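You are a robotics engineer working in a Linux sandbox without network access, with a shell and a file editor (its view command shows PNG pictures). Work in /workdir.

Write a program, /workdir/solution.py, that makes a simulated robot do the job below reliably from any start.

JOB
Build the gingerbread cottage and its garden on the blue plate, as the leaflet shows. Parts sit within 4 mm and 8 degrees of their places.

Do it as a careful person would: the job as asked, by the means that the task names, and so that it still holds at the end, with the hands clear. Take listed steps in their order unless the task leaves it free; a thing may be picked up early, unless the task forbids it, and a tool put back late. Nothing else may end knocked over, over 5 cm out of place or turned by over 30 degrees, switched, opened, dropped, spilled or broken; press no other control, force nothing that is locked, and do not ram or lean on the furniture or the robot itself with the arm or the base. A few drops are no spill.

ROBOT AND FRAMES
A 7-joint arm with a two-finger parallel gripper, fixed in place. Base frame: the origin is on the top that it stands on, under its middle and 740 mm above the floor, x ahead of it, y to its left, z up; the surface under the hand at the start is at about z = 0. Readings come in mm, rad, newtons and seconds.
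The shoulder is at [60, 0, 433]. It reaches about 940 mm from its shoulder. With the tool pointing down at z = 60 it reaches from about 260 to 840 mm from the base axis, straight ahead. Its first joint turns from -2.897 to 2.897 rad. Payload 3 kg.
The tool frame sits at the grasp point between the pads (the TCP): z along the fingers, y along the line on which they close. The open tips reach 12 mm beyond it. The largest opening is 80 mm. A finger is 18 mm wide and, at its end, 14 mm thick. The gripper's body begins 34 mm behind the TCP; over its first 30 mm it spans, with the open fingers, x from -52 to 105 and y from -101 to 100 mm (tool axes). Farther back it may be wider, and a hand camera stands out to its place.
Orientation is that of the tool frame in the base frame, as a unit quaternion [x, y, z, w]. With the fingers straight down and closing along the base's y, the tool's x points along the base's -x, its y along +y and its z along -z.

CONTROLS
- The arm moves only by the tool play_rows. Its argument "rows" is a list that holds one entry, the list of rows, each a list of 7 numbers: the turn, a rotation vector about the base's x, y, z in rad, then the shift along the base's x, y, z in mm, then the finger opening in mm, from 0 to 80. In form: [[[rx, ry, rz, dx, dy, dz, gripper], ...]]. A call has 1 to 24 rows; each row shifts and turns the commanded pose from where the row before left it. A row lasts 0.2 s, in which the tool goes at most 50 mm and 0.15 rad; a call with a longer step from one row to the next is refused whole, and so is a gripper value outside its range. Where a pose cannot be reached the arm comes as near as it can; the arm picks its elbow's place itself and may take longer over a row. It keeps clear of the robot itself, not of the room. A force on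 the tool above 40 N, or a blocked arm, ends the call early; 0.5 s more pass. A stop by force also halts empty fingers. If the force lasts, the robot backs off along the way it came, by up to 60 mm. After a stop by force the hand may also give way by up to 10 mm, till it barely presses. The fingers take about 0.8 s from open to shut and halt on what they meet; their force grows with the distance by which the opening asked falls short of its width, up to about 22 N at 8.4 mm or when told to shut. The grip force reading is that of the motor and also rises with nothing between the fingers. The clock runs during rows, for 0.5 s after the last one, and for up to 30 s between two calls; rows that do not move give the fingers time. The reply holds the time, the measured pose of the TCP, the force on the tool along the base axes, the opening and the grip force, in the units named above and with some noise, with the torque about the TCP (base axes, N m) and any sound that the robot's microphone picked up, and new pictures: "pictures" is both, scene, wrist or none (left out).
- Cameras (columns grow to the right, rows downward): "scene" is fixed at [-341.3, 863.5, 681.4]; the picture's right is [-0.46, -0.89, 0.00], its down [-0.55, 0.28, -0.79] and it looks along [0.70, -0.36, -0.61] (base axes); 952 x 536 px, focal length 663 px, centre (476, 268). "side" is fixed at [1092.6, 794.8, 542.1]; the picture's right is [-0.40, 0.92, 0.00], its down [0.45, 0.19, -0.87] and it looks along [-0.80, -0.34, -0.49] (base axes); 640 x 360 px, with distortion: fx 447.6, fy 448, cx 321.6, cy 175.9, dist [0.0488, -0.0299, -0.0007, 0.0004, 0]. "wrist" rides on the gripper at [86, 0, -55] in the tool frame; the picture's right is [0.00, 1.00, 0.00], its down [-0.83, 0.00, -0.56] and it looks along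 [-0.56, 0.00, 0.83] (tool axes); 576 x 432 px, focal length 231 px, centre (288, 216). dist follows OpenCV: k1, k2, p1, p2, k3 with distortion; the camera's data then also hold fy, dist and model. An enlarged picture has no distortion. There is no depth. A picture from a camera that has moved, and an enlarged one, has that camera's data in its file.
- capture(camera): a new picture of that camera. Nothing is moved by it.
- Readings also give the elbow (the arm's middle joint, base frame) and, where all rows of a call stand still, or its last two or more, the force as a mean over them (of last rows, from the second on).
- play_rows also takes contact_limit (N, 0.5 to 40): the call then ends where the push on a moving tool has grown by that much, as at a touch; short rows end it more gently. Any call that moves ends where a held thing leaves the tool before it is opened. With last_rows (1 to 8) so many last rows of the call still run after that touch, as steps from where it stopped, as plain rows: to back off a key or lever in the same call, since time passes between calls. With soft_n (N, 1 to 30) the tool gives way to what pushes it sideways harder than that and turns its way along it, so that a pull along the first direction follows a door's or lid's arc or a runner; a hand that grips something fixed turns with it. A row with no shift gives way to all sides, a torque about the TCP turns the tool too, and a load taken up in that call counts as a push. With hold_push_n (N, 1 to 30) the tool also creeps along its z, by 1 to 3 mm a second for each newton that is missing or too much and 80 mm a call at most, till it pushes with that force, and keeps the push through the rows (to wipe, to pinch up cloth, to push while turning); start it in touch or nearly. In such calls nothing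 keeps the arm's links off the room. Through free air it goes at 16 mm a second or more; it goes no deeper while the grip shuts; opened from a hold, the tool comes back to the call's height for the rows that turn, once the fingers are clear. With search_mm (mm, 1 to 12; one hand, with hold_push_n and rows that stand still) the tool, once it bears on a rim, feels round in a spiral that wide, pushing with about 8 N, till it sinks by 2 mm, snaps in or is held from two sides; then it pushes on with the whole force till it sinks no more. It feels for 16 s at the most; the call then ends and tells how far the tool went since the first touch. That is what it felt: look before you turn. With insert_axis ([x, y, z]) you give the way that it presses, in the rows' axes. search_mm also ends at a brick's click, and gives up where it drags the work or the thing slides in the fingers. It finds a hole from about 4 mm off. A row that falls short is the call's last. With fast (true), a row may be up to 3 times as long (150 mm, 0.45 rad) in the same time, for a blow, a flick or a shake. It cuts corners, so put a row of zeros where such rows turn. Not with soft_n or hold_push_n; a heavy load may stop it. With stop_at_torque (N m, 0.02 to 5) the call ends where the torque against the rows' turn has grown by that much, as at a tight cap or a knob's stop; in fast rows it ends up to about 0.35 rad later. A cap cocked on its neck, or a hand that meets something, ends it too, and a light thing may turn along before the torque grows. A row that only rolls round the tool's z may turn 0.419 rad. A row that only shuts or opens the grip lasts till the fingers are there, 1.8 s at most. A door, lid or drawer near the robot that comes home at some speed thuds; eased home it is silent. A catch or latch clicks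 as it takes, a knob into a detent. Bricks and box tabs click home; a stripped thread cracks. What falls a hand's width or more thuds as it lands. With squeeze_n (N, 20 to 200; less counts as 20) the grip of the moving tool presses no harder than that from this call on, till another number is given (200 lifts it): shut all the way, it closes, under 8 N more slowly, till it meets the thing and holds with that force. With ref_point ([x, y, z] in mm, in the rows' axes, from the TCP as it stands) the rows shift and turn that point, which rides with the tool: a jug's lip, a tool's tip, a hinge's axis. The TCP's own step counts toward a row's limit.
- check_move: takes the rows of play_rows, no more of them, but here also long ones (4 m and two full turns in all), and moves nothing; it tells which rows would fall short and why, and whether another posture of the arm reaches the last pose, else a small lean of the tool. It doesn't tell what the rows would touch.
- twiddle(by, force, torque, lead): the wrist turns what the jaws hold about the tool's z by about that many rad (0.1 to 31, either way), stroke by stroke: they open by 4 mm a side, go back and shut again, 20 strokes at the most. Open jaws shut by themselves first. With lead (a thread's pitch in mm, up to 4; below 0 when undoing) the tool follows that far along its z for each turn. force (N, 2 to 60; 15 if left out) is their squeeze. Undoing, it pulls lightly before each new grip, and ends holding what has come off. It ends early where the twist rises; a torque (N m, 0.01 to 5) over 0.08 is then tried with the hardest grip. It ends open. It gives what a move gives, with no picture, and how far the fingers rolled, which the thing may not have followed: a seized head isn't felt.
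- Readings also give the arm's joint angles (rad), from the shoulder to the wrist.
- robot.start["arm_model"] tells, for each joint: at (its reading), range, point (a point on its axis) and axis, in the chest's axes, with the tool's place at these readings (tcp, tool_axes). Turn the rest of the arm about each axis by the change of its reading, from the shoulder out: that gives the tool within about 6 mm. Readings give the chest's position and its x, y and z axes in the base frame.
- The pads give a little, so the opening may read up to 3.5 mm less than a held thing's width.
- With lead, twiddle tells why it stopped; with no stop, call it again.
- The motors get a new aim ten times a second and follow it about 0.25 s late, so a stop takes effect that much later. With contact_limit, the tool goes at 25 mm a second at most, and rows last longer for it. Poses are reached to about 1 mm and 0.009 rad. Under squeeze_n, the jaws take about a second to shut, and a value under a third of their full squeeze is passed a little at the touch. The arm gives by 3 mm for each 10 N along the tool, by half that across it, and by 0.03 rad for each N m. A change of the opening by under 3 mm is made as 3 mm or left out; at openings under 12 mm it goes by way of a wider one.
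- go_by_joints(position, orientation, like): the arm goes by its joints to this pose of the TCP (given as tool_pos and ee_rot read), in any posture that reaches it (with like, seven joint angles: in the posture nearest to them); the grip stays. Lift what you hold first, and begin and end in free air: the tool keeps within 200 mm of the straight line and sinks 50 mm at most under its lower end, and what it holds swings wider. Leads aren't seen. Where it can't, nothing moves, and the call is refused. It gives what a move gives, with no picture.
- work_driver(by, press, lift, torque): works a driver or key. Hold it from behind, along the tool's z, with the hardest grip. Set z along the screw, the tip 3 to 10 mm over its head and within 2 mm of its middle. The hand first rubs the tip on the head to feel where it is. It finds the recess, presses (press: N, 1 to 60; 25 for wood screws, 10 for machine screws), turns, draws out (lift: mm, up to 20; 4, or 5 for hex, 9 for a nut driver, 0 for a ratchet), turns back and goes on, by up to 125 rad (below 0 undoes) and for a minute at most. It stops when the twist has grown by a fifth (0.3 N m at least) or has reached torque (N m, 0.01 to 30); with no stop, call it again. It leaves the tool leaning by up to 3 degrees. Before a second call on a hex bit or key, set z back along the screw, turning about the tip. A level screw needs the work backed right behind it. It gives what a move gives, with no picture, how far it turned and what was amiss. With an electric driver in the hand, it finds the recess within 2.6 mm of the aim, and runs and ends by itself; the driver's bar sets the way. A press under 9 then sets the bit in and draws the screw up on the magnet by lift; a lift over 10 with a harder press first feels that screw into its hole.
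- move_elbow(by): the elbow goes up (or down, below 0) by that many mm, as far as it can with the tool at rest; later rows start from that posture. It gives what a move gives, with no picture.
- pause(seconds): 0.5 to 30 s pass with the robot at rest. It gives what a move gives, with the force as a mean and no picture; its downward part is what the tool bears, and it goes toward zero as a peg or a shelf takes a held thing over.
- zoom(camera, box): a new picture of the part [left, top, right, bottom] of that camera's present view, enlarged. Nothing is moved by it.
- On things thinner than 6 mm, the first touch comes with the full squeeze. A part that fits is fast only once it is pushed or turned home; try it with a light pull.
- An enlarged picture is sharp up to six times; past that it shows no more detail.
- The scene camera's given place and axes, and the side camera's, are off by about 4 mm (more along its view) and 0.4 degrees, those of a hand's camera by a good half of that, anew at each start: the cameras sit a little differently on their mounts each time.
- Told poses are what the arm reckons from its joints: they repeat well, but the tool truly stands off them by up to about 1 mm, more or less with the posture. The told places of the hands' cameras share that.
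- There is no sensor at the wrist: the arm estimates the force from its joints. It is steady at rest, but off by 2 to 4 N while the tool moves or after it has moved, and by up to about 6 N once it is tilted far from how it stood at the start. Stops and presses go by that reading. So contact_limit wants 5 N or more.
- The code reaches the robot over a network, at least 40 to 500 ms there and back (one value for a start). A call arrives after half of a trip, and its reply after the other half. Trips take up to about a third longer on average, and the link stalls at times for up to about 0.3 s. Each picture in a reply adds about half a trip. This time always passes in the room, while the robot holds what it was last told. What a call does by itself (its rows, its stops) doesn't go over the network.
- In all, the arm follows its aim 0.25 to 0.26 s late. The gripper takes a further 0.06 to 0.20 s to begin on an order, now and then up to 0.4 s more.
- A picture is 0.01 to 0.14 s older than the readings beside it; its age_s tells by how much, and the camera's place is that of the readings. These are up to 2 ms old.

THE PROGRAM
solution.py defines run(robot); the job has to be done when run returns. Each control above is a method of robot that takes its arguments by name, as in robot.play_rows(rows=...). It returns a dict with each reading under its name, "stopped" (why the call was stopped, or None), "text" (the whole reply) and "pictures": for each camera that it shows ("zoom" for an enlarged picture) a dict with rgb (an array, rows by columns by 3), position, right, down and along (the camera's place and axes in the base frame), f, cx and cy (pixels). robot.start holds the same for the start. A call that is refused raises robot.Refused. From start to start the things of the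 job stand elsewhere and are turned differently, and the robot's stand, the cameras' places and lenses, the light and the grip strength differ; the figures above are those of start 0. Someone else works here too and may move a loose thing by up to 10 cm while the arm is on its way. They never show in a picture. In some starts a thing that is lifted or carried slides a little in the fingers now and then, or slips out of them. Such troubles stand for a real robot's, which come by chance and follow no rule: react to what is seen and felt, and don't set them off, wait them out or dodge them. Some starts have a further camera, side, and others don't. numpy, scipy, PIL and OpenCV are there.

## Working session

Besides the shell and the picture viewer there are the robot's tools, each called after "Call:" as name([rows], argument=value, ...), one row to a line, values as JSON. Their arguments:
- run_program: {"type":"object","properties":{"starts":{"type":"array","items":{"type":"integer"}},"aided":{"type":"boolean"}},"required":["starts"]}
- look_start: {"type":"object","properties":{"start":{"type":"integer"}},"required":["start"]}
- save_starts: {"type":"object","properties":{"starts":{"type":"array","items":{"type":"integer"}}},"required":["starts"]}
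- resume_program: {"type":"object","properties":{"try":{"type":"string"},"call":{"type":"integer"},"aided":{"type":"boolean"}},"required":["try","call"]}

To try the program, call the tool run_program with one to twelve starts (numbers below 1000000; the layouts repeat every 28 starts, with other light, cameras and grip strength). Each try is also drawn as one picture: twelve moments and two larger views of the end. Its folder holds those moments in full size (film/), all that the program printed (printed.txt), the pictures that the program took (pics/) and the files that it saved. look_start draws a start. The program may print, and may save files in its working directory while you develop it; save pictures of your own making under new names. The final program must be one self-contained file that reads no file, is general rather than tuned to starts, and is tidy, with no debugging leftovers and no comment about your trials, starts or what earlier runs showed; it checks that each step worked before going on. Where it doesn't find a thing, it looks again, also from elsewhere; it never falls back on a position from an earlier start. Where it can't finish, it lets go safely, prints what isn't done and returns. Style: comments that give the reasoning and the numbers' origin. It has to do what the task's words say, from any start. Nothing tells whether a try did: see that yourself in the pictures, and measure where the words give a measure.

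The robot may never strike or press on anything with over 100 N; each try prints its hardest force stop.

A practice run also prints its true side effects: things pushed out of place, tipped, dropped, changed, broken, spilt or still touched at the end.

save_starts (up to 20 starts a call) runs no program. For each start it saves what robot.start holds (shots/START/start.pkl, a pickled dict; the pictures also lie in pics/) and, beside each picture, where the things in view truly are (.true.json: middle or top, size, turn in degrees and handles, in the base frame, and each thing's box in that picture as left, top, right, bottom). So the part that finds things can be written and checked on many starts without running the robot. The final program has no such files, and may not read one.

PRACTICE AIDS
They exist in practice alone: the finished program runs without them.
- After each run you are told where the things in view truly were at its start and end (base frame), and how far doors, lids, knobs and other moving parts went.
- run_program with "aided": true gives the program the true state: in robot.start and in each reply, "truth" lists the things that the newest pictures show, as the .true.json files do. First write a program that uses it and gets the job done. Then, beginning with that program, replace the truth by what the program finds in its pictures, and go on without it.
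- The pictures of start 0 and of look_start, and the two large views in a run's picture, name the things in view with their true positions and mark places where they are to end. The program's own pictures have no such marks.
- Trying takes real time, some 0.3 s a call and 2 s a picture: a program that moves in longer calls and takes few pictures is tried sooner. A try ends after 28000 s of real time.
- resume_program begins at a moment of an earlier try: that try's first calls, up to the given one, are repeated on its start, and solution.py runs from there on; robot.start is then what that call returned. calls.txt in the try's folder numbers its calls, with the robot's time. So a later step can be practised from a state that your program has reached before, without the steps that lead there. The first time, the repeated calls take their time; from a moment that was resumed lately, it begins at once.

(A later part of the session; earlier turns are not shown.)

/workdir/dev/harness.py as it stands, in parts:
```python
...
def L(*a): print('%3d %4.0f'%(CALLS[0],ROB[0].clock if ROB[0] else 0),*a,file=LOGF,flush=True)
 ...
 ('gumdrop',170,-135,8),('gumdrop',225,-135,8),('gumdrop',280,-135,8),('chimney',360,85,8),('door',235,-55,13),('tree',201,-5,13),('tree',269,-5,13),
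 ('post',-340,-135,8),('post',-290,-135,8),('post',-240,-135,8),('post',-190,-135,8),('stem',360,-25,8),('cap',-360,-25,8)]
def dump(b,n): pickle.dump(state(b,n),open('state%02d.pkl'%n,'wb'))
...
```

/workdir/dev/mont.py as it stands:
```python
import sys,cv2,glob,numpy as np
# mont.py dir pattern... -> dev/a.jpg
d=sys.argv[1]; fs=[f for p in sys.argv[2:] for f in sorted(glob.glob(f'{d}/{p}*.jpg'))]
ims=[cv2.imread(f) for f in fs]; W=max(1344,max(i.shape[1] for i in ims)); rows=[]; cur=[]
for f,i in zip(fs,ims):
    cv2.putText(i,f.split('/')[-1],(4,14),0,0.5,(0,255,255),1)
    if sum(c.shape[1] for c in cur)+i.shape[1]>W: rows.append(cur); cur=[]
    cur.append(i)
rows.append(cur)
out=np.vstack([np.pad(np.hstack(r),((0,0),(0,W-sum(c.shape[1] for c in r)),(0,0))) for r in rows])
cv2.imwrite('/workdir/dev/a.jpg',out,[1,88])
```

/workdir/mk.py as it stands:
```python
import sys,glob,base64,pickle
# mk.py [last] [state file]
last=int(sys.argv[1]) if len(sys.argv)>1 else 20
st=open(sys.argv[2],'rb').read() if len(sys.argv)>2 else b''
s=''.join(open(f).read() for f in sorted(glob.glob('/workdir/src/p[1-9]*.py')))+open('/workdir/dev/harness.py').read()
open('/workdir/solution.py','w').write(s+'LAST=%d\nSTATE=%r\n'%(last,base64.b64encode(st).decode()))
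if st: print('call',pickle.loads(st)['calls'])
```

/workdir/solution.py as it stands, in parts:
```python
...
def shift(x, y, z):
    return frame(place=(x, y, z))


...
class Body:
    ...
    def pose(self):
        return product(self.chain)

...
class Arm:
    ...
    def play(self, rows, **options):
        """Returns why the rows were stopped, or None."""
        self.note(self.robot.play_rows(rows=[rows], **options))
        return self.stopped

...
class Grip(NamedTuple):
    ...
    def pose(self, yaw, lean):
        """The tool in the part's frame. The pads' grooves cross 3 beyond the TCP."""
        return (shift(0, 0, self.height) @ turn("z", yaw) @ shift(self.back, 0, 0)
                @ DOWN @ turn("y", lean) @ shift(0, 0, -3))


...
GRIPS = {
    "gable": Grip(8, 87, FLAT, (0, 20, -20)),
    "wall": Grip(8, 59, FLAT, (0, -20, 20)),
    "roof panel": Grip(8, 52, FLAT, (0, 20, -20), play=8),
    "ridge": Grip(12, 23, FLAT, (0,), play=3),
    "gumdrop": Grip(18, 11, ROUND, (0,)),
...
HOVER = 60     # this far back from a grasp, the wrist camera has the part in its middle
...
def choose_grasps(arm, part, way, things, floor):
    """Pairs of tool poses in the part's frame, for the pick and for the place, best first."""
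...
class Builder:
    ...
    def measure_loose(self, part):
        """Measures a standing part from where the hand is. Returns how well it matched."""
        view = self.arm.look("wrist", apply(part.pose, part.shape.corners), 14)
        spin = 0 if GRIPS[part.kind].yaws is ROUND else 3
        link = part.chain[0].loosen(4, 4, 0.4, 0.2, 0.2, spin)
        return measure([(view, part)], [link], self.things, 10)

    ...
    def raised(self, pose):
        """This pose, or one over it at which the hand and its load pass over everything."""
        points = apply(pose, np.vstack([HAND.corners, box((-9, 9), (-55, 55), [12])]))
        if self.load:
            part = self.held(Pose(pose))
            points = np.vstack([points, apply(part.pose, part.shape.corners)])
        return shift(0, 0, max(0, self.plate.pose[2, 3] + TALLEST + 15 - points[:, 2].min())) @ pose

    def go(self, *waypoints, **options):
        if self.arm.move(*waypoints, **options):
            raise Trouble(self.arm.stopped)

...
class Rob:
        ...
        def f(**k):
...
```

View /workdir/dev/a.jpg

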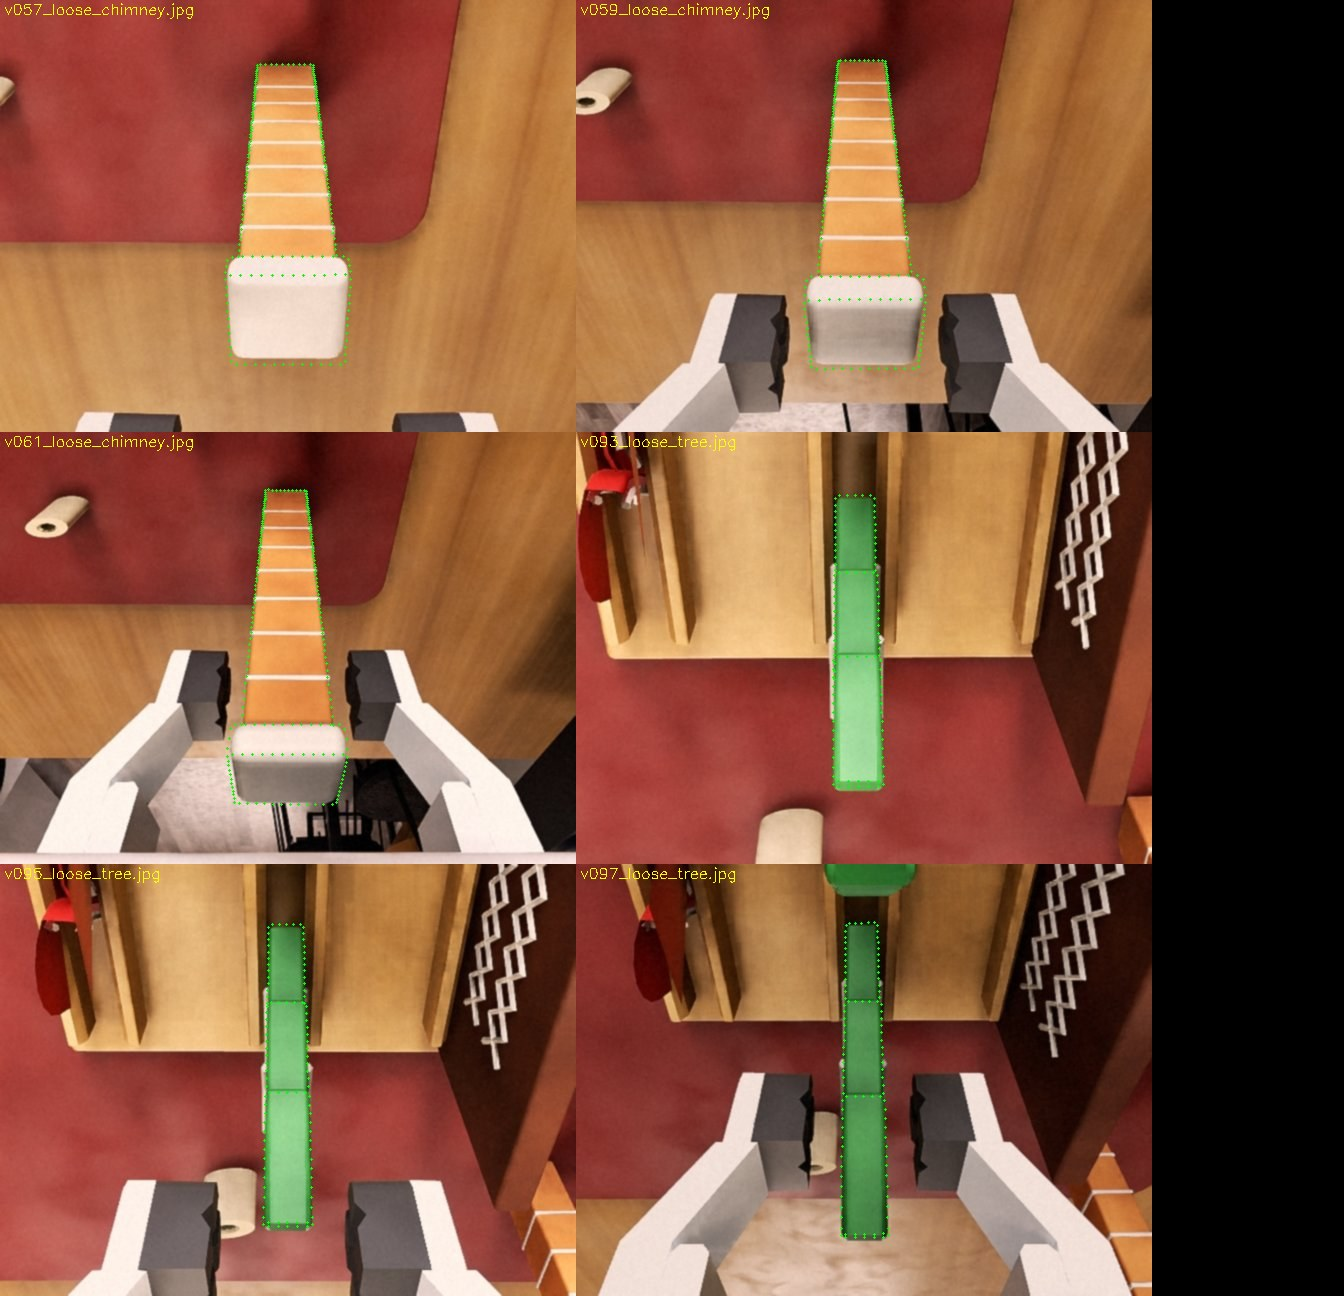

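```bash
cd /workdir && sed -i "s/('post',-290,-135,8),('post',-240,-135,8),('post',-190,-135,8)/('post',-285,-135,8),('post',-230,-135,8),('post',-175,-135,8)/" dev/harness.py dev/layout.py && cat > dev/exp_grip.py <<'EOF'

def exp(b):
    arm=b.arm; rnd=np.random.default_rng(1)
    def G(*os,mv=0,**k):
        t=ROB[0].clock
        arm.opening=os[-1]; arm.play([[0]*5+[mv*(-1)**i,float(o)] for i,o in enumerate(os)],**k); r=ROB[0].last; return '%.1f/%.1f'%(r['width'],r['grasp_force'])+('C' if 'crash' in r['text'] else '')+('S' if r['stopped'] else '')
    out=[]
    for p in (14.5,13.8,13,13,12.4,12.4,12,12,11.4,11,10.4):
        G(20); G(p); q=arm.width; t=ROB[0].clock; out.append('%.1f>%s(%.1f)'%(q,G(q-2.1),ROB[0].clock-t))
    L('G air',*out)
    for kind,w in(('stem',20),('chimney',20),('door',30),('tree',10),('cap',36),('ridge',12.2)):
        part=min([p for p in b.loose if p.kind==kind],key=lambda p:norm(p.pose[:2,3]-arm.shoulder[:2])); g=GRIPS[kind]
        c=choose_grasps(arm,part,[shift(0,0,100)@part.pose],[t for t in b.things if t is not part],b.floor)
        grasp=c[0][0]; arm.opening=g.width+14; hover=part.pose@grasp@shift(0,0,-HOVER)
        b.go(b.raised(arm.pose),b.raised(hover),hover); b.measure_loose(part)
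        b.go(part.pose@grasp@shift(0,0,-25),speed=15); b.measure_loose(part); b.go(part.pose@grasp,speed=5,contact_limit=10)
        if b.measure_loose(part)<0.55: L('G',kind,'gone'); b.go(hover); continue
        out=[]; x=w+2.8
        for i in range(10):
            G(w+7+rnd.uniform(0,2)); G(x); p=arm.width
            if p<x-0.6 or ROB[0].last['grasp_force']>1: out.append('(%.1f)'%p); continue
            a=G(p-2.1); out.append('%.1f:%s'%(p,a)); F=ROB[0].last['grasp_force']
            if 'C' in a: break
            x+= -0.8 if F<0.6 else (-0.4 if F<3.5 else 0.3)
        L('G',kind,*out); G(g.width+12); b.go(hover)
Builder.do=lambda b,s:exp(b)
LAST=1
EOF
python3 mk.py 1 && cat dev/exp_grip.py >> solution.py
```

```text
(no output)
```

Call:
run_program(starts=[3,6], aided=true)

```text
start 3: the program ran to its end; ended at 348 s after 249 calls; force stops 0; side effects: ginger ridge broken; ginger tree1 broken; picture: runs/025_start3/film.png
truly, at the start (base frame, mm): cottage plate middle [349.0, 449.0, 28.0], turned 180.0 degrees; gingerbread gable middle [583.0, 403.0, 67.0], turned 180.0 degrees; gingerbread gable middle [583.0, 353.0, 67.0], turned 180.0 degrees; gingerbread wall middle [584.0, 503.0, 46.0], turned 180.0 degrees; gingerbread wall middle [584.0, 453.0, 46.0], turned 180.0 degrees; gingerbread roof panel middle [113.0, 405.0, 42.0], turned 180.0 degrees; gingerbread roof panel middle [113.0, 355.0, 42.0], turned 180.0 degrees; wafer ridge middle [349.0, 609.0, 23.0], turned -90.0 degrees; orange gumdrop middle [179.0, 585.0, 17.0], turned 180.0 degrees; orange gumdrop middle [124.0, 585.0, 17.0], turned 180.0 degrees; orange gumdrop middle [69.0, 585.0, 17.0], turned 180.0 degrees; biscuit door middle [114.0, 505.0, 39.0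], turned 180.0 degrees; biscuit tree middle [148.0, 455.0, 53.0], turned 180.0 degrees; biscuit tree middle [80.0, 455.0, 53.0], turned 180.0 degrees; fudge chimney middle [-12.0, 366.0, 71.0], turned 180.0 degrees; peppermint post middle [689.0, 582.0, 28.0], turned 180.0 degrees
truly, at the end (base frame, mm): cottage plate middle [349.0, 449.0, 28.0], turned 180.0 degrees; gingerbread gable middle [583.0, 403.0, 67.0], turned 180.0 degrees; gingerbread gable middle [583.0, 353.0, 67.0], turned 180.0 degrees; gingerbread wall middle [584.0, 503.0, 46.0], turned 180.0 degrees; gingerbread wall middle [584.0, 453.0, 46.0], turned 180.0 degrees; gingerbread roof panel middle [113.0, 405.0, 42.0], turned 180.0 degrees; gingerbread roof panel middle [113.0, 355.0, 42.0], turned 180.0 degrees; wafer ridge middle [-11354.0, 10546.0, -60725.0], turned -90.0 degrees; orange gumdrop middle [179.0, 585.0, 17.0], turned 180.0 degrees; orange gumdrop middle [124.0, 585.0, 17.0], turned 180.0 degrees; orange gumdrop middle [69.0, 585.0, 17.0], turned 180.0 degrees; biscuit door middle [113.0, 505.0, 39.0], turned 180.0 degrees; biscuit tree middle [148.0, 455.0, 53.0], turned 180.0 degrees; biscuit tree middle [-11356.0, 16546.0, -60700.0], turned 179.0 degrees; fudge chimney middle [-12.0, 366.0, 71.0], turned -179.0 degrees; peppermint post middle [689.0, 582.0, 28.0], turned 180.0 degrees

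start 6: the program ran to its end; ended at 301 s after 236 calls; force stops 0; side effects: ginger ridge broken; picture: runs/025_start6/film.png
truly, at the start (base frame, mm): cottage plate middle [422.0, 347.0, 28.0], turned -179.0 degrees; gingerbread gable middle [657.0, 304.0, 67.0], turned -179.0 degrees; gingerbread gable middle [658.0, 254.0, 67.0], turned -179.0 degrees; gingerbread wall middle [656.0, 404.0, 46.0], turned -179.0 degrees; gingerbread wall middle [657.0, 354.0, 46.0], turned -179.0 degrees; gingerbread roof panel middle [187.0, 299.0, 42.0], turned -179.0 degrees; gingerbread roof panel middle [188.0, 249.0, 42.0], turned -179.0 degrees; wafer ridge middle [420.0, 507.0, 23.0], turned -89.0 degrees; orange gumdrop middle [250.0, 480.0, 17.0], turned -179.0 degrees; orange gumdrop middle [195.0, 479.0, 17.0], turned -179.0 degrees; orange gumdrop middle [140.0, 479.0, 17.0], turned -179.0 degrees; biscuit door middle [186.0, 399.0, 39.0], turned -179.0 degrees; biscuit tree middle [221.0, 350.0, 53.0], turned -179.0 degrees; biscuit tree middle [153.0, 349.0, 53.0], turned -179.0 degrees; fudge chimney middle [63.0, 258.0, 71.0], turned -179.0 degrees; peppermint post middle [760.0, 485.0, 28.0], turned -179.0 degrees
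truly, at the end (base frame, mm): cottage plate middle [422.0, 347.0, 28.0], turned -179.0 degrees; gingerbread gable middle [657.0, 304.0, 67.0], turned -179.0 degrees; gingerbread gable middle [658.0, 254.0, 67.0], turned -179.0 degrees; gingerbread wall middle [656.0, 404.0, 46.0], turned -179.0 degrees; gingerbread wall middle [657.0, 354.0, 46.0], turned -179.0 degrees; gingerbread roof panel middle [187.0, 299.0, 42.0], turned -179.0 degrees; gingerbread roof panel middle [188.0, 249.0, 42.0], turned -179.0 degrees; wafer ridge middle [-11254.0, 10446.0, -60725.0], turned -90.0 degrees; orange gumdrop middle [250.0, 480.0, 17.0], turned -179.0 degrees; orange gumdrop middle [195.0, 479.0, 17.0], turned -179.0 degrees; orange gumdrop middle [140.0, 479.0, 17.0], turned -179.0 degrees; biscuit door middle [186.0, 404.0, 39.0], turned -179.0 degrees; biscuit tree middle [221.0, 350.0, 53.0], turned -179.0 degrees; biscuit tree middle [153.0, 349.0, 53.0], turned -179.0 degrees; fudge chimney middle [63.0, 258.0, 71.0], turned -179.0 degrees; peppermint post middle [760.0, 485.0, 28.0], turned -179.0 degrees
```

```bash
cd /workdir && for d in $(ls -d runs/* | tail -2); do echo $d; cut -c1-620 $d/log.txt | grep ' G \|TROU'; done
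```

```text
runs/025_start3
 50   69 G air 14.7>11.7/0.1(1.6) 13.8>10.8/0.1(1.5) 12.7>10.6/0.0(1.5) 12.7>10.6/0.0(1.5) 12.7>10.6/0.0(1.5) 12.7>10.6/0.1(1.5) 11.5>9.0/0.1(1.5) 12.0>9.9/0.1(1.5) 11.0>7.8/0.0(1.5) 10.8>9.4/0.0(1.5) 10.3>8.7/0.0(1.5)
 81  112 G stem 22.8:19.8/0.0 21.9:19.3/1.6 21.4:19.3/2.7 21.4:19.3/3.0 (20.2) (20.2) (20.2) (20.2) (20.2) (20.2)
119  164 G chimney 22.3:19.8/1.5 22.8:20.0/0.1 21.9:19.6/2.6 21.6:19.6/3.1 20.5:19.1/5.0 21.2:19.3/3.3 20.5:19.1/5.1 21.2:19.3/3.3 20.5:19.1/5.7 21.2:19.3/3.3
157  217 G door 32.4:29.9/1.5 32.0:29.9/2.3 32.0:29.9/2.7 32.0:29.9/3.1 30.8:29.9/5.6 31.7:29.9/3.5 32.0:29.9/3.3 32.0:29.9/3.0 30.8:29.9/6.3 31.7:29.9/3.4
183  254 G tree 12.9:10.8/0.1 11.7:9.7/0.1 11.5:10.1/0.1 10.1:8.3/0.2 10.3:8.3/0.1 8.7:9.4/17.5C
224  311 G cap 38.4:35.9/1.2 38.0:35.4/2.0 38.4:35.9/1.5 38.0:35.4/1.0 37.5:35.2/2.8 37.3:35.2/2.8 36.1:34.7/4.9 36.8:35.0/3.7 37.0:35.0/3.1S 37.0:35.2/3.3
247  346 G ridge 15.2:12.2/0.1 14.0:12.0/2.6 13.8:12.0/2.8 12.9:10.6/0.1C
runs/025_start6
 50   62 G air 14.6>11.5/0.1(1.4) 13.7>10.6/0.1(1.4) 12.6>10.3/0.0(1.4) 13.1>11.2/0.1(1.3) 12.2>10.1/0.1(1.4) 12.1>10.1/0.0(1.4) 12.1>10.1/0.0(1.4) 12.1>10.1/0.1(1.4) 11.2>8.3/0.0(1.4) 11.2>10.1/0.1(1.4) 10.1>7.6/0.0(1.4)
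 87  108 G stem 22.7:20.0/0.6 22.0:19.6/2.7 21.8:19.6/3.0 21.6:19.6/3.5 21.6:19.6/2.8 21.6:19.6/3.2 21.6:19.6/3.3 20.5:19.4/6.3 21.4:19.6/3.8 21.6:19.6/3.4
 95  119 G chimney gone
133  170 G door 32.6:30.2/2.0 32.2:30.1/2.8 32.0:30.1/2.5 31.1:30.1/5.6 32.0:30.1/3.7 32.0:30.1/2.8 32.0:30.1/3.6 32.0:30.1/3.4 32.0:30.1/2.9 31.1:29.9/5.6
167  212 G tree 13.0:11.0/0.0 11.9:9.7/0.1 10.6:9.2/0.0 10.1:7.9/2.3 10.1:7.9/0.0 10.1:7.9/3.3 (7.9) (7.9) (8.1) (8.1)
208  263 G cap 39.1:36.2/0.1 38.2:35.5/1.2 37.4:35.3/2.4 37.3:34.9/3.1 37.1:34.9/2.9 36.0:30.4/19.8S 37.3:34.2/0.1 36.2:33.1/0.0 35.3:32.6/1.6 34.6:32.2/2.6
234  299 G ridge 15.3:12.2/0.0 14.2:11.9/1.6 13.9:11.9/2.4 13.9:11.9/3.2 12.8:9.4/2.3CS
```

```bash
cd /workdir && cat > dev/exp_grip.py <<'EOF'

def exp(b):
    arm=b.arm; rnd=np.random.default_rng(1)
    def G(*os,mv=0,**k):
        t=ROB[0].clock
        arm.opening=os[-1]; arm.play([[0]*5+[mv*(-1)**i,float(o)] for i,o in enumerate(os)],**k); r=ROB[0].last; return '%.1f/%.1f'%(r['width'],r['grasp_force'])+('C' if 'crash' in r['text'] else '')+('S' if r['stopped'] else '')
    out=[]
    for p in (13.2,13.4,13.6,13.8,14,13.3,13.5,13.7):
        G(18+rnd.uniform(0,9)); G(p); q=arm.width; G(q-2.1); out.append('%.1f(%.1f):%.1f'%(q,p,q-arm.width))
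    L('G air',*sorted(out))
    for kind in('roof panel',):
        part=min([p for p in b.loose if p.kind==kind],key=lambda p:norm(p.pose[:2,3]-arm.shoulder[:2])); g=GRIPS[kind]
        c=choose_grasps(arm,part,[shift(0,0,100)@part.pose],[t for t in b.things if t is not part],b.floor)
        grasp=c[0][0]; arm.opening=g.width+14; hover=part.pose@grasp@shift(0,0,-HOVER)
        b.go(b.raised(arm.pose),b.raised(hover),hover); b.measure_loose(part)
        b.go(part.pose@grasp@shift(0,0,-25),speed=15); b.measure_loose(part); b.go(part.pose@grasp,speed=5,contact_limit=10)
        for x in(8.2,7.9,7.6):
            out=[]
            for i in range(9): G(12+rnd.uniform(0,6)); out.append(G(x,x))
            L('G direct',x,*out); out=[]
            for i in range(7): G(14+rnd.uniform(0,2)); G(x+2.3); out.append('%.1f>'%arm.width+G(x,x))
            L('G wider ',x,*out)
        G(22)
Builder.do=lambda b,s:exp(b)
LAST=1
EOF
python3 mk.py 1 && cat dev/exp_grip.py >> solution.py
```

```text
(no output)
```

Call:
run_program(starts=[0,1,3,6], aided=true)

```text
start 0: the program ran to its end; ended at 191 s after 164 calls; force stops 0; side effects: none; picture: runs/026_start0/film.png
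truly, at the start (base frame, mm): cottage plate middle [317.0, 453.0, 28.0], turned -180.0 degrees; gingerbread gable middle [552.0, 409.0, 67.0], turned -180.0 degrees; gingerbread gable middle [552.0, 359.0, 67.0], turned -180.0 degrees; gingerbread wall middle [552.0, 509.0, 46.0], turned -180.0 degrees; gingerbread wall middle [552.0, 459.0, 46.0], turned -180.0 degrees; gingerbread roof panel middle [82.0, 408.0, 42.0], turned -180.0 degrees; gingerbread roof panel middle [82.0, 358.0, 42.0], turned -180.0 degrees; wafer ridge middle [317.0, 613.0, 23.0], turned -90.0 degrees; orange gumdrop middle [147.0, 588.0, 17.0], turned -180.0 degrees; orange gumdrop middle [92.0, 588.0, 17.0], turned -180.0 degrees; orange gumdrop middle [37.0, 588.0, 17.0], turned -180.0 degrees; biscuit door middle [82.0, 508.0, 39.0], turned -180.0 degrees; biscuit tree middle [116.0, 458.0, 53.0], turned -180.0 degrees; biscuit tree middle [48.0, 458.0, 53.0], turned -180.0 degrees; fudge chimney middle [-43.0, 368.0, 71.0], turned -180.0 degrees; peppermint post middle [657.0, 589.0, 28.0], turned -180.0 degrees
truly, at the end (base frame, mm): cottage plate middle [317.0, 453.0, 28.0], turned -180.0 degrees; gingerbread gable middle [552.0, 409.0, 67.0], turned -180.0 degrees; gingerbread gable middle [552.0, 359.0, 67.0], turned -180.0 degrees; gingerbread wall middle [552.0, 509.0, 46.0], turned -180.0 degrees; gingerbread wall middle [552.0, 459.0, 46.0], turned -180.0 degrees; gingerbread roof panel middle [82.0, 408.0, 42.0], turned -180.0 degrees; gingerbread roof panel middle [82.0, 358.0, 42.0], turned 180.0 degrees; wafer ridge middle [317.0, 613.0, 23.0], turned -90.0 degrees; orange gumdrop middle [147.0, 588.0, 17.0], turned -180.0 degrees; orange gumdrop middle [92.0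, 588.0, 17.0], turned -180.0 degrees; orange gumdrop middle [37.0, 588.0, 17.0], turned -180.0 degrees; biscuit door middle [82.0, 508.0, 39.0], turned -180.0 degrees; biscuit tree middle [116.0, 458.0, 53.0], turned -180.0 degrees; biscuit tree middle [48.0, 458.0, 53.0], turned -180.0 degrees; fudge chimney middle [-43.0, 368.0, 71.0], turned -180.0 degrees; peppermint post middle [657.0, 589.0, 28.0], turned -180.0 degrees

start 1: the program ran to its end; ended at 211 s after 164 calls; force stops 0; side effects: none; picture: runs/026_start1/film.png
truly, at the start (base frame, mm): cottage plate middle [277.0, 450.0, 28.0], turned -179.0 degrees; gingerbread gable middle [512.0, 409.0, 67.0], turned -179.0 degrees; gingerbread gable middle [513.0, 359.0, 67.0], turned -179.0 degrees; gingerbread wall middle [510.0, 509.0, 46.0], turned -179.0 degrees; gingerbread wall middle [511.0, 459.0, 46.0], turned -179.0 degrees; gingerbread roof panel middle [42.0, 400.0, 42.0], turned -179.0 degrees; gingerbread roof panel middle [43.0, 350.0, 42.0], turned -179.0 degrees; wafer ridge middle [273.0, 610.0, 23.0], turned -89.0 degrees; orange gumdrop middle [104.0, 581.0, 17.0], turned -179.0 degrees; orange gumdrop middle [49.0, 580.0, 17.0], turned -179.0 degrees; orange gumdrop middle [-6.0, 579.0, 17.0], turned -179.0 degrees; biscuit door middle [41.0, 500.0, 39.0], turned -179.0 degrees; biscuit tree middle [76.0, 451.0, 53.0], turned -179.0 degrees; biscuit tree middle [8.0, 449.0, 53.0], turned -179.0 degrees; fudge chimney middle [-82.0, 358.0, 71.0], turned -179.0 degrees; peppermint post middle [614.0, 591.0, 28.0], turned -179.0 degrees
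truly, at the end (base frame, mm): cottage plate middle [277.0, 450.0, 28.0], turned -179.0 degrees; gingerbread gable middle [512.0, 409.0, 67.0], turned -179.0 degrees; gingerbread gable middle [513.0, 359.0, 67.0], turned -179.0 degrees; gingerbread wall middle [510.0, 509.0, 46.0], turned -179.0 degrees; gingerbread wall middle [511.0, 459.0, 46.0], turned -179.0 degrees; gingerbread roof panel middle [42.0, 400.0, 42.0], turned -179.0 degrees; gingerbread roof panel middle [43.0, 350.0, 42.0], turned -179.0 degrees; wafer ridge middle [273.0, 610.0, 23.0], turned -89.0 degrees; orange gumdrop middle [104.0, 581.0, 17.0], turned -179.0 degrees; orange gumdrop middle [49.0, 580.0, 17.0], turned -179.0 degrees; orange gumdrop middle [-6.0, 579.0, 17.0], turned -179.0 degrees; biscuit door middle [41.0, 500.0, 39.0], turned -179.0 degrees; biscuit tree middle [76.0, 451.0, 53.0], turned -179.0 degrees; biscuit tree middle [8.0, 449.0, 53.0], turned -179.0 degrees; fudge chimney middle [-82.0, 358.0, 71.0], turned -179.0 degrees; peppermint post middle [614.0, 591.0, 28.0], turned -179.0 degrees

start 3: the program ran to its end; ended at 230 s after 164 calls; force stops 0; side effects: none; picture: runs/026_start3/film.png
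truly, at the start (base frame, mm): cottage plate middle [349.0, 449.0, 28.0], turned 180.0 degrees; gingerbread gable middle [583.0, 403.0, 67.0], turned 180.0 degrees; gingerbread gable middle [583.0, 353.0, 67.0], turned 180.0 degrees; gingerbread wall middle [584.0, 503.0, 46.0], turned 180.0 degrees; gingerbread wall middle [584.0, 453.0, 46.0], turned 180.0 degrees; gingerbread roof panel middle [113.0, 405.0, 42.0], turned 180.0 degrees; gingerbread roof panel middle [113.0, 355.0, 42.0], turned 180.0 degrees; wafer ridge middle [349.0, 609.0, 23.0], turned -90.0 degrees; orange gumdrop middle [179.0, 585.0, 17.0], turned 180.0 degrees; orange gumdrop middle [124.0, 585.0, 17.0], turned 180.0 degrees; orange gumdrop middle [69.0, 585.0, 17.0], turned 180.0 degrees; biscuit door middle [114.0, 505.0, 39.0], turned 180.0 degrees; biscuit tree middle [148.0, 455.0, 53.0], turned 180.0 degrees; biscuit tree middle [80.0, 455.0, 53.0], turned 180.0 degrees; fudge chimney middle [-12.0, 366.0, 71.0], turned 180.0 degrees; peppermint post middle [689.0, 582.0, 28.0], turned 180.0 degrees
truly, at the end (base frame, mm): cottage plate middle [349.0, 449.0, 28.0], turned 180.0 degrees; gingerbread gable middle [583.0, 403.0, 67.0], turned 180.0 degrees; gingerbread gable middle [583.0, 353.0, 67.0], turned 180.0 degrees; gingerbread wall middle [584.0, 503.0, 46.0], turned 180.0 degrees; gingerbread wall middle [584.0, 453.0, 46.0], turned 180.0 degrees; gingerbread roof panel middle [113.0, 405.0, 42.0], turned 180.0 degrees; gingerbread roof panel middle [113.0, 355.0, 42.0], turned 180.0 degrees; wafer ridge middle [349.0, 609.0, 23.0], turned -90.0 degrees; orange gumdrop middle [179.0, 585.0, 17.0], turned 180.0 degrees; orange gumdrop middle [124.0, 585.0, 17.0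], turned 180.0 degrees; orange gumdrop middle [69.0, 585.0, 17.0], turned 180.0 degrees; biscuit door middle [114.0, 505.0, 39.0], turned 180.0 degrees; biscuit tree middle [148.0, 455.0, 53.0], turned 180.0 degrees; biscuit tree middle [80.0, 455.0, 53.0], turned 180.0 degrees; fudge chimney middle [-12.0, 366.0, 71.0], turned 180.0 degrees; peppermint post middle [689.0, 582.0, 28.0], turned 180.0 degrees

start 6: the program ran to its end; ended at 208 s after 164 calls; force stops 0; side effects: none; picture: runs/026_start6/film.png
truly, at the start (base frame, mm): cottage plate middle [422.0, 347.0, 28.0], turned -179.0 degrees; gingerbread gable middle [657.0, 304.0, 67.0], turned -179.0 degrees; gingerbread gable middle [658.0, 254.0, 67.0], turned -179.0 degrees; gingerbread wall middle [656.0, 404.0, 46.0], turned -179.0 degrees; gingerbread wall middle [657.0, 354.0, 46.0], turned -179.0 degrees; gingerbread roof panel middle [187.0, 299.0, 42.0], turned -179.0 degrees; gingerbread roof panel middle [188.0, 249.0, 42.0], turned -179.0 degrees; wafer ridge middle [420.0, 507.0, 23.0], turned -89.0 degrees; orange gumdrop middle [250.0, 480.0, 17.0], turned -179.0 degrees; orange gumdrop middle [195.0, 479.0, 17.0], turned -179.0 degrees; orange gumdrop middle [140.0, 479.0, 17.0], turned -179.0 degrees; biscuit door middle [186.0, 399.0, 39.0], turned -179.0 degrees; biscuit tree middle [221.0, 350.0, 53.0], turned -179.0 degrees; biscuit tree middle [153.0, 349.0, 53.0], turned -179.0 degrees; fudge chimney middle [63.0, 258.0, 71.0], turned -179.0 degrees; peppermint post middle [760.0, 485.0, 28.0], turned -179.0 degrees
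truly, at the end (base frame, mm): cottage plate middle [422.0, 347.0, 28.0], turned -179.0 degrees; gingerbread gable middle [657.0, 304.0, 67.0], turned -179.0 degrees; gingerbread gable middle [658.0, 254.0, 67.0], turned -179.0 degrees; gingerbread wall middle [656.0, 404.0, 46.0], turned -179.0 degrees; gingerbread wall middle [657.0, 354.0, 46.0], turned -179.0 degrees; gingerbread roof panel middle [187.0, 299.0, 42.0], turned -179.0 degrees; gingerbread roof panel middle [188.0, 249.0, 42.0], turned -180.0 degrees; wafer ridge middle [420.0, 507.0, 23.0], turned -89.0 degrees; orange gumdrop middle [250.0, 480.0, 17.0], turned -179.0 degrees; orange gumdrop middle [195.0, 479.0, 17.0], turned -179.0 degrees; orange gumdrop middle [140.0, 479.0, 17.0], turned -179.0 degrees; biscuit door middle [186.0, 399.0, 39.0], turned -179.0 degrees; biscuit tree middle [221.0, 350.0, 53.0], turned -179.0 degrees; biscuit tree middle [153.0, 349.0, 53.0], turned -179.0 degrees; fudge chimney middle [63.0, 258.0, 71.0], turned -179.0 degrees; peppermint post middle [760.0, 485.0, 28.0], turned -179.0 degrees
```

```bash
cd /workdir && for d in $(ls -d runs/* | tail -4); do echo $d; cut -c10-620 $d/log.txt | grep 'G \|TROU'; done
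```

```text
runs/026_start0
G air 13.7(13.2):3.2 13.7(13.3):3.2 13.7(13.4):3.2 13.7(13.5):3.2 13.7(13.6):3.2 13.7(13.7):3.2 13.7(13.8):3.2 13.7(14.0):3.2
G direct 8.2 9.0/0.1 8.2/0.4 8.2/0.1 8.6/0.0 7.8/2.1 8.2/0.4 8.2/0.0 8.2/0.0 8.2/0.1
G wider  8.2 10.1>8.2/0.6 10.1>8.2/0.0 10.1>8.2/0.1 10.1>8.2/0.2 10.1>8.2/0.5 10.9>8.2/0.1 10.1>8.2/0.0
G direct 7.9 8.2/0.0 8.2/0.1 8.2/0.0 8.2/0.1 8.6/0.1 9.0/0.0 8.2/0.3 8.2/0.1 8.2/0.1
G wider  7.9 10.1>8.2/0.1 10.1>8.2/0.1 10.1>8.2/0.0 10.1>8.2/0.9 9.8>8.2/0.1 10.1>8.2/0.1 10.1>8.6/0.1
G direct 7.6 8.2/2.0 8.2/0.2 8.2/0.0 8.2/0.1 8.2/0.0 8.2/0.1 8.2/0.1 8.6/0.0 7.8/2.3
G wider  7.6 9.8>8.2/1.3 9.8>8.2/0.1 10.1>8.2/0.5 10.1>8.2/0.0 10.1>8.2/0.1 10.1>8.2/0.0 10.1>8.2/0.0
runs/026_start1
G air 13.7(13.2):3.1 13.7(13.3):3.1 13.7(13.4):3.1 13.7(13.5):3.1 13.7(13.6):3.1 13.7(13.7):3.1 13.7(13.8):3.1 13.7(14.0):3.1
G direct 8.2 9.1/0.0 8.4/0.1 8.4/0.0 8.7/0.1 8.0/1.8 8.0/0.5 8.0/0.1 8.0/0.0 8.0/0.1
G wider  8.2 9.9>8.0/0.1 10.3>8.0/0.9 9.9>8.0/1.4 9.9>8.0/0.1 9.9>8.0/0.2 9.9>8.0/0.9 11.0>8.0/0.7
G direct 7.9 8.0/0.2 8.0/0.1 8.0/0.0 8.0/0.1 8.4/0.2 8.4/0.1 8.7/0.1 8.0/0.7 8.0/0.1
G wider  7.9 9.9>8.0/0.0 9.9>8.0/0.0 9.9>8.0/0.0 10.3>8.4/0.1 10.3>8.4/0.1 10.3>8.7/0.0 9.5>9.5/0.0
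G direct 7.6 8.0/2.8 8.0/0.7 8.0/0.2 8.0/0.1 8.0/0.0 8.4/0.1 8.4/0.1 8.0/2.3 8.0/0.7
G wider  7.6 9.9>8.0/0.0 10.3>8.4/0.1 10.3>7.6/3.4 9.5>8.0/1.5 9.9>8.0/1.4 9.9>8.0/0.7 9.9>8.0/1.7
runs/026_start3
G air 13.8(13.2):3.0 13.8(13.3):3.0 13.8(13.4):3.0 13.8(13.5):3.0 13.8(13.6):3.0 13.8(13.7):3.0 13.8(13.8):3.0 13.8(14.0):3.0
G direct 8.2 7.8/1.7 8.1/0.9 8.1/0.4 8.1/0.0 8.1/0.0 8.3/0.2 8.3/0.1 8.5/0.1 7.8/2.5
G wider  8.2 11.0>8.1/1.1 11.0>8.1/0.1 9.9>8.1/1.3 11.0>8.1/0.9 9.9>8.1/0.2 9.9>9.2/0.1 10.1>8.1/0.1
G direct 7.9 8.3/0.0 8.5/0.0 8.7/0.0 8.1/0.5 8.1/0.3 8.1/0.1 8.1/0.1 8.1/0.1 8.3/0.1
G wider  7.9 10.3>8.1/0.7 9.9>8.1/0.6 9.9>8.1/0.2 9.9>7.8/2.7 9.7>8.1/2.2 9.9>8.1/0.5 9.9>7.8/3.0
G direct 7.6 8.1/0.4 8.1/0.2 8.1/0.1 8.1/0.0 8.1/0.0 8.3/0.0 8.5/0.1 7.8/2.8 8.1/1.3
G wider  7.6 9.9>8.1/1.0 9.9>8.1/1.3 9.9>8.1/0.6 9.9>8.1/1.3 9.9>8.1/0.4 9.9>7.8/2.3 9.7>8.1/1.6
runs/026_start6
G air 13.7(13.2):3.1 13.7(13.3):3.1 13.7(13.4):3.1 13.7(13.5):3.1 13.7(13.6):3.1 13.7(13.7):3.1 13.7(13.8):3.1 13.7(14.0):3.1
G direct 8.2 7.9/2.2 7.9/0.6 7.9/0.4 7.9/0.1 8.1/0.1 8.3/0.0 8.3/0.1 8.6/0.0 7.9/2.1
G wider  8.2 11.0>7.9/0.6 10.1>9.2/0.0 10.1>7.9/2.5 11.0>9.0/0.1 10.1>9.2/0.1 10.1>8.3/0.1 10.3>8.5/0.1
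G direct 7.9 7.7/3.0 7.9/1.5 7.9/0.5 7.9/0.0 7.9/0.1 8.1/0.1 8.1/0.1 8.3/0.2 8.6/0.0
G wider  7.9 10.6>7.9/2.2 9.9>7.9/1.6 9.7>8.6/0.0 10.6>7.7/1.9 9.7>9.7/0.1 10.6>7.9/1.6 9.9>7.9/0.8
G direct 7.6 7.9/0.1 7.9/0.2 7.9/0.1 8.1/0.1 8.1/0.1 8.3/0.0 8.5/0.0 7.7/2.7 7.9/1.2
G wider  7.6 9.9>7.9/0.6 10.1>7.9/0.2 10.1>7.9/0.1 10.1>7.9/0.4 10.1>8.1/0.0 10.1>8.1/0.2 10.1>8.3/0.0
```

```bash
cd /workdir && grep -h 'chimney\|door' runs/025_start6/log.txt | cut -c1-200; python3 dev/mont.py runs/025_start6 'v*chimney' 'v*door'; cat dev/logs.py
```

```text
 91  114  loose chimney 0.74 [-0.15 -0.09 -0.1  -0.01 -0.07  0.17] ± [0.25 0.49 0.35 0.19 0.11 1.02]
 93  116  loose chimney 0.62 [-0.13  0.33 -0.    0.05 -0.01  0.91] ± [0.3  0.55 0.35 0.19 0.13 1.21]
 95  119  loose chimney 0.54 [-0.98 -0.39 -0.59 -0.04  0.04 -2.01] ± [0.33 0.68 0.28 0.19 0.16 1.17]
 95  119 G chimney gone
 98  123  loose door 0.80 [-0.37 -0.63 -0.05 -0.01 -0.01  2.47] ± [0.4  0.58 0.39 0.2  0.2  1.36]
100  125  loose door 0.83 [ 0.02  0.21  0.   -0.   -0.    0.04] ± [0.36 0.62 0.4  0.2  0.2  2.39]
103  134  loose door 0.65 [ 4.77  0.97  0.02  0.03 -0.    2.78] ± [0.21 0.16 0.37 0.18 0.2  0.77]
133  170 G door 32.6:30.2/2.0 32.2:30.1/2.8 32.0:30.1/2.5 31.1:30.1/5.6 32.0:30.1/3.7 32.0:30.1/2.8 32.0:30.1/3.6 32.0:30.1/3.4 32.0:30.1/2.9 31.1:29.9/5.6
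import sys,pickle,glob,os
src=''.join(open(f).read() for f in sorted(glob.glob('/workdir/src/p[1-9]*.py')))
exec(src,globals())
from layout import true_plate,kit_poses,KIT
def mkview(l,mount,scene,spread=(0,)*6):
    tool=Pose(l['tool'],spread)
    v=View(dict(rgb=l['rgb'],f=l['f'],cx=l['c'][0],cy=l['c'][1]),[tool,mount] if l['cam']=='wrist' else [scene],tool,l['width']); v.rgb=l['rgb'].astype(np.float32); v.tag=l['tag']
    return v
def draw(v,bodies,blockers=(),k=1):
    im=cv2.resize(v.rgb[...,::-1].clip(0,255).astype(np.uint8),None,fx=k,fy=k,interpolation=cv2.INTER_LINEAR)
    for b in bodies:
        o=Outline(v,b,blockers)
        if len(o.chosen):
            for p in v.project(apply(b.pose,b.shape.edge[o.chosen]))[0]*k: im[int(p[1]),int(p[0])]=(0,255,0)
    return im
np.set_printoptions(suppress=True,linewidth=200,precision=2)
```

View /workdir/dev/a.jpg

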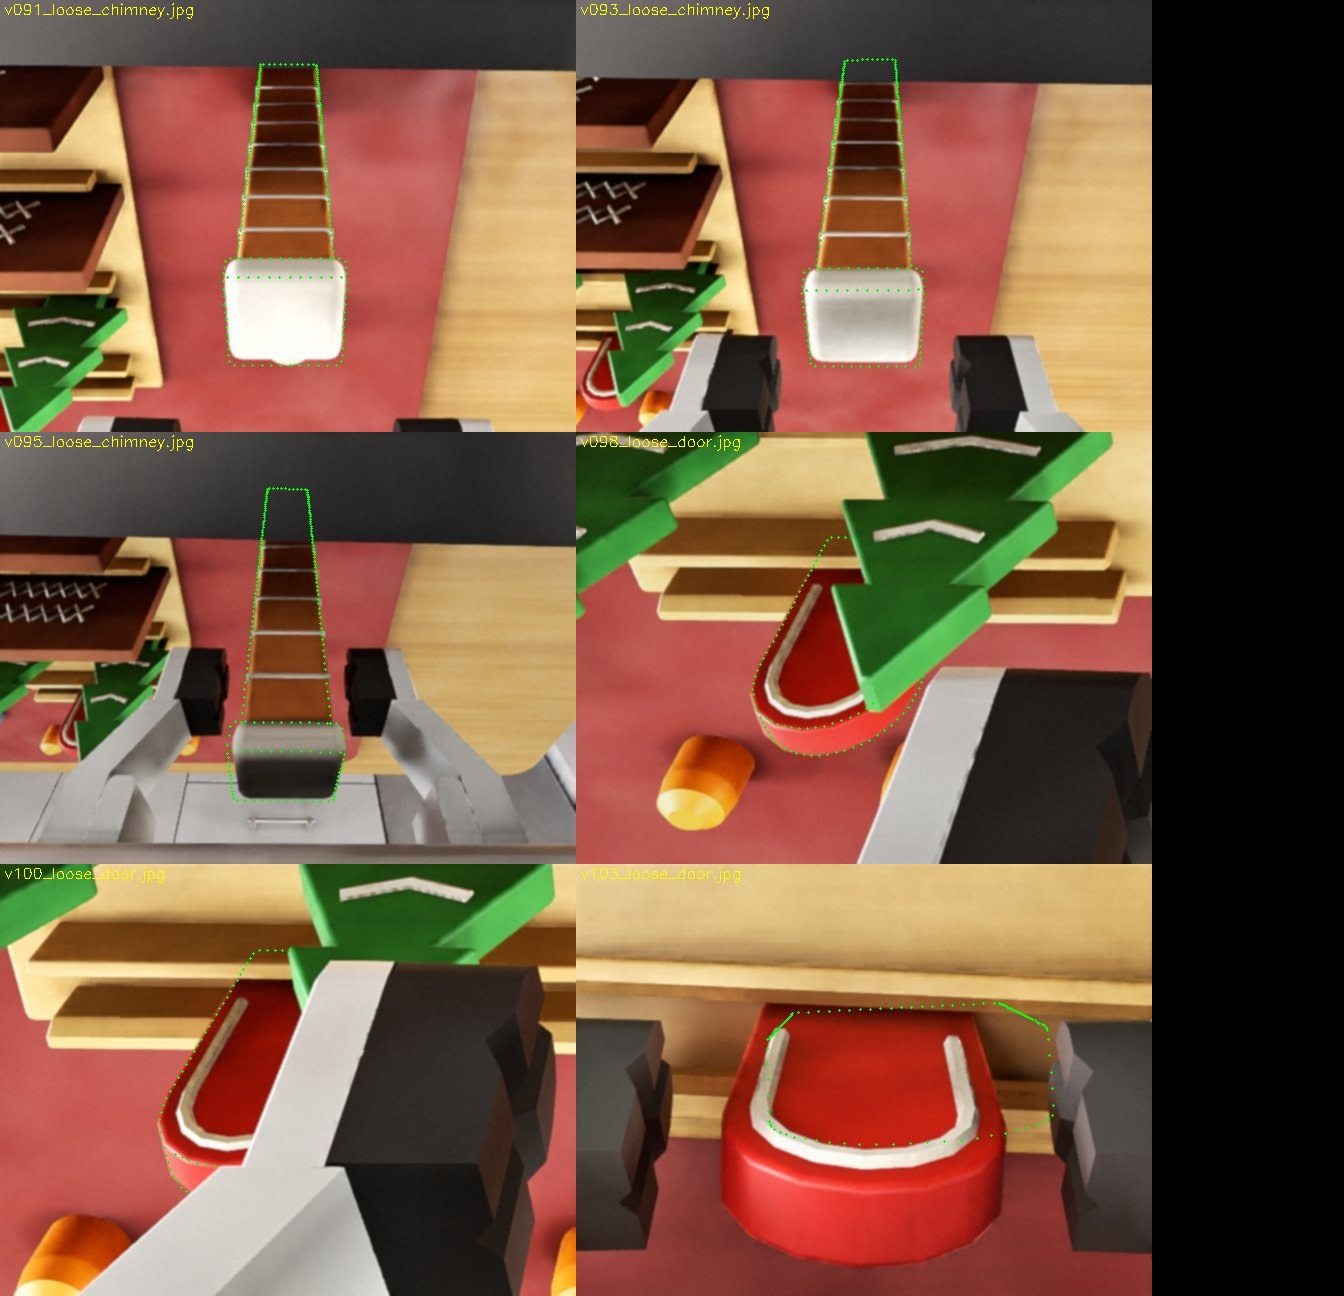

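```bash
cd /workdir && sed -n '/^ 8[89]\|^ 9[0-9]\|^10[0-4]/p' runs/025_start6/log.txt | cut -c1-250; python3 -c "
import cv2,numpy as np
a=cv2.imread('shots/6/pics/000_scene.png'); import glob; f=sorted(glob.glob('runs/025_start6/film/*')); print(f)
b=cv2.imread(f[4]); print(b.shape)
b=cv2.resize(b,(952,int(b.shape[0]*952/b.shape[1])))
cv2.imwrite('dev/a.jpg',np.vstack([a,b]))"
```

```text
 91  114  loose chimney 0.74 [-0.15 -0.09 -0.1  -0.01 -0.07  0.17] ± [0.25 0.49 0.35 0.19 0.11 1.02]
 92  116 TEXT ["out of reach, approached as far as the arm can: row 4 (row 4: the arm would meet the robot's body; short by 8.0 mm and 0.0 rad)"]
 92  116  move {'speed': 15} err [-0.56  0.03 11.56] [0.45 0.07 0.06] w 34.6
 93  116  loose chimney 0.62 [-0.13  0.33 -0.    0.05 -0.01  0.91] ± [0.3  0.55 0.35 0.19 0.13 1.21]
 94  119  move {'speed': 5, 'contact_limit': 10} err [ 0.52  0.08 -0.64] [-0.27  0.1   0.  ] w 34.6
 95  119  loose chimney 0.54 [-0.98 -0.39 -0.59 -0.04  0.04 -2.01] ± [0.33 0.68 0.28 0.19 0.16 1.17]
 95  119 G chimney gone
 96  121 TEXT ['out of reach, approached as far as the arm can: row 3 (row 3: joint 4 at its end (1 is at the shoulder); short by 8.0 mm and 0.0 rad)']
 96  121  move {} err [  0.36  -0.8  -17.74] [ 0.06  0.22 -0.35] w 34.6
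 97  123 TEXT ["out of reach, approached as far as the arm can: row 2 (row 2: the arm would meet the robot's body; short by 8.0 mm and 0.035 rad)"]
 97  123  move {} err [-121.78 -188.06   83.62] [  0.3  -45.21  -0.35] w 43.6
 98  123  loose door 0.80 [-0.37 -0.63 -0.05 -0.01 -0.01  2.47] ± [0.4  0.58 0.39 0.2  0.2  1.36]
 99  125 TEXT ["out of reach, approached as far as the arm can: row 5 (row 5: the arm would meet the robot's body; short by 5.0 mm and 0.017 rad)"]
 99  125  move {'speed': 15} err [ -92.89 -125.87   82.67] [ -0.95 -34.9    1.66] w 43.6
100  125  loose door 0.83 [ 0.02  0.21  0.   -0.   -0.    0.04] ± [0.36 0.62 0.4  0.2  0.2  2.39]
102  134  move {'speed': 5, 'contact_limit': 10} err [ 0.37  1.1  -1.57] [-0.23  0.15 -0.04] w 43.6
103  134  loose door 0.65 [ 4.77  0.97  0.02  0.03 -0.    2.78] ± [0.21 0.16 0.37 0.18 0.2  0.77]
['runs/025_start6/film/00_0s.png', 'runs/025_start6/film/01_18s.png', 'runs/025_start6/film/02_42s.png', 'runs/025_start6/film/03_59s.png', 'runs/025_start6/film/04_79s.png', 'runs/025_start6/film/05_96s.png', 'runs/025_start6/film/06_121s.png', 'runs/025_start6/film/07_147s.png', 'runs/025_start6/film/08_177s.png', 'runs/025_start6/film/09_209s.png', 'runs/025_start6/film/10_260s.png', 'runs/025_start6/film/11_301s.png']
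(400, 640, 3)
```

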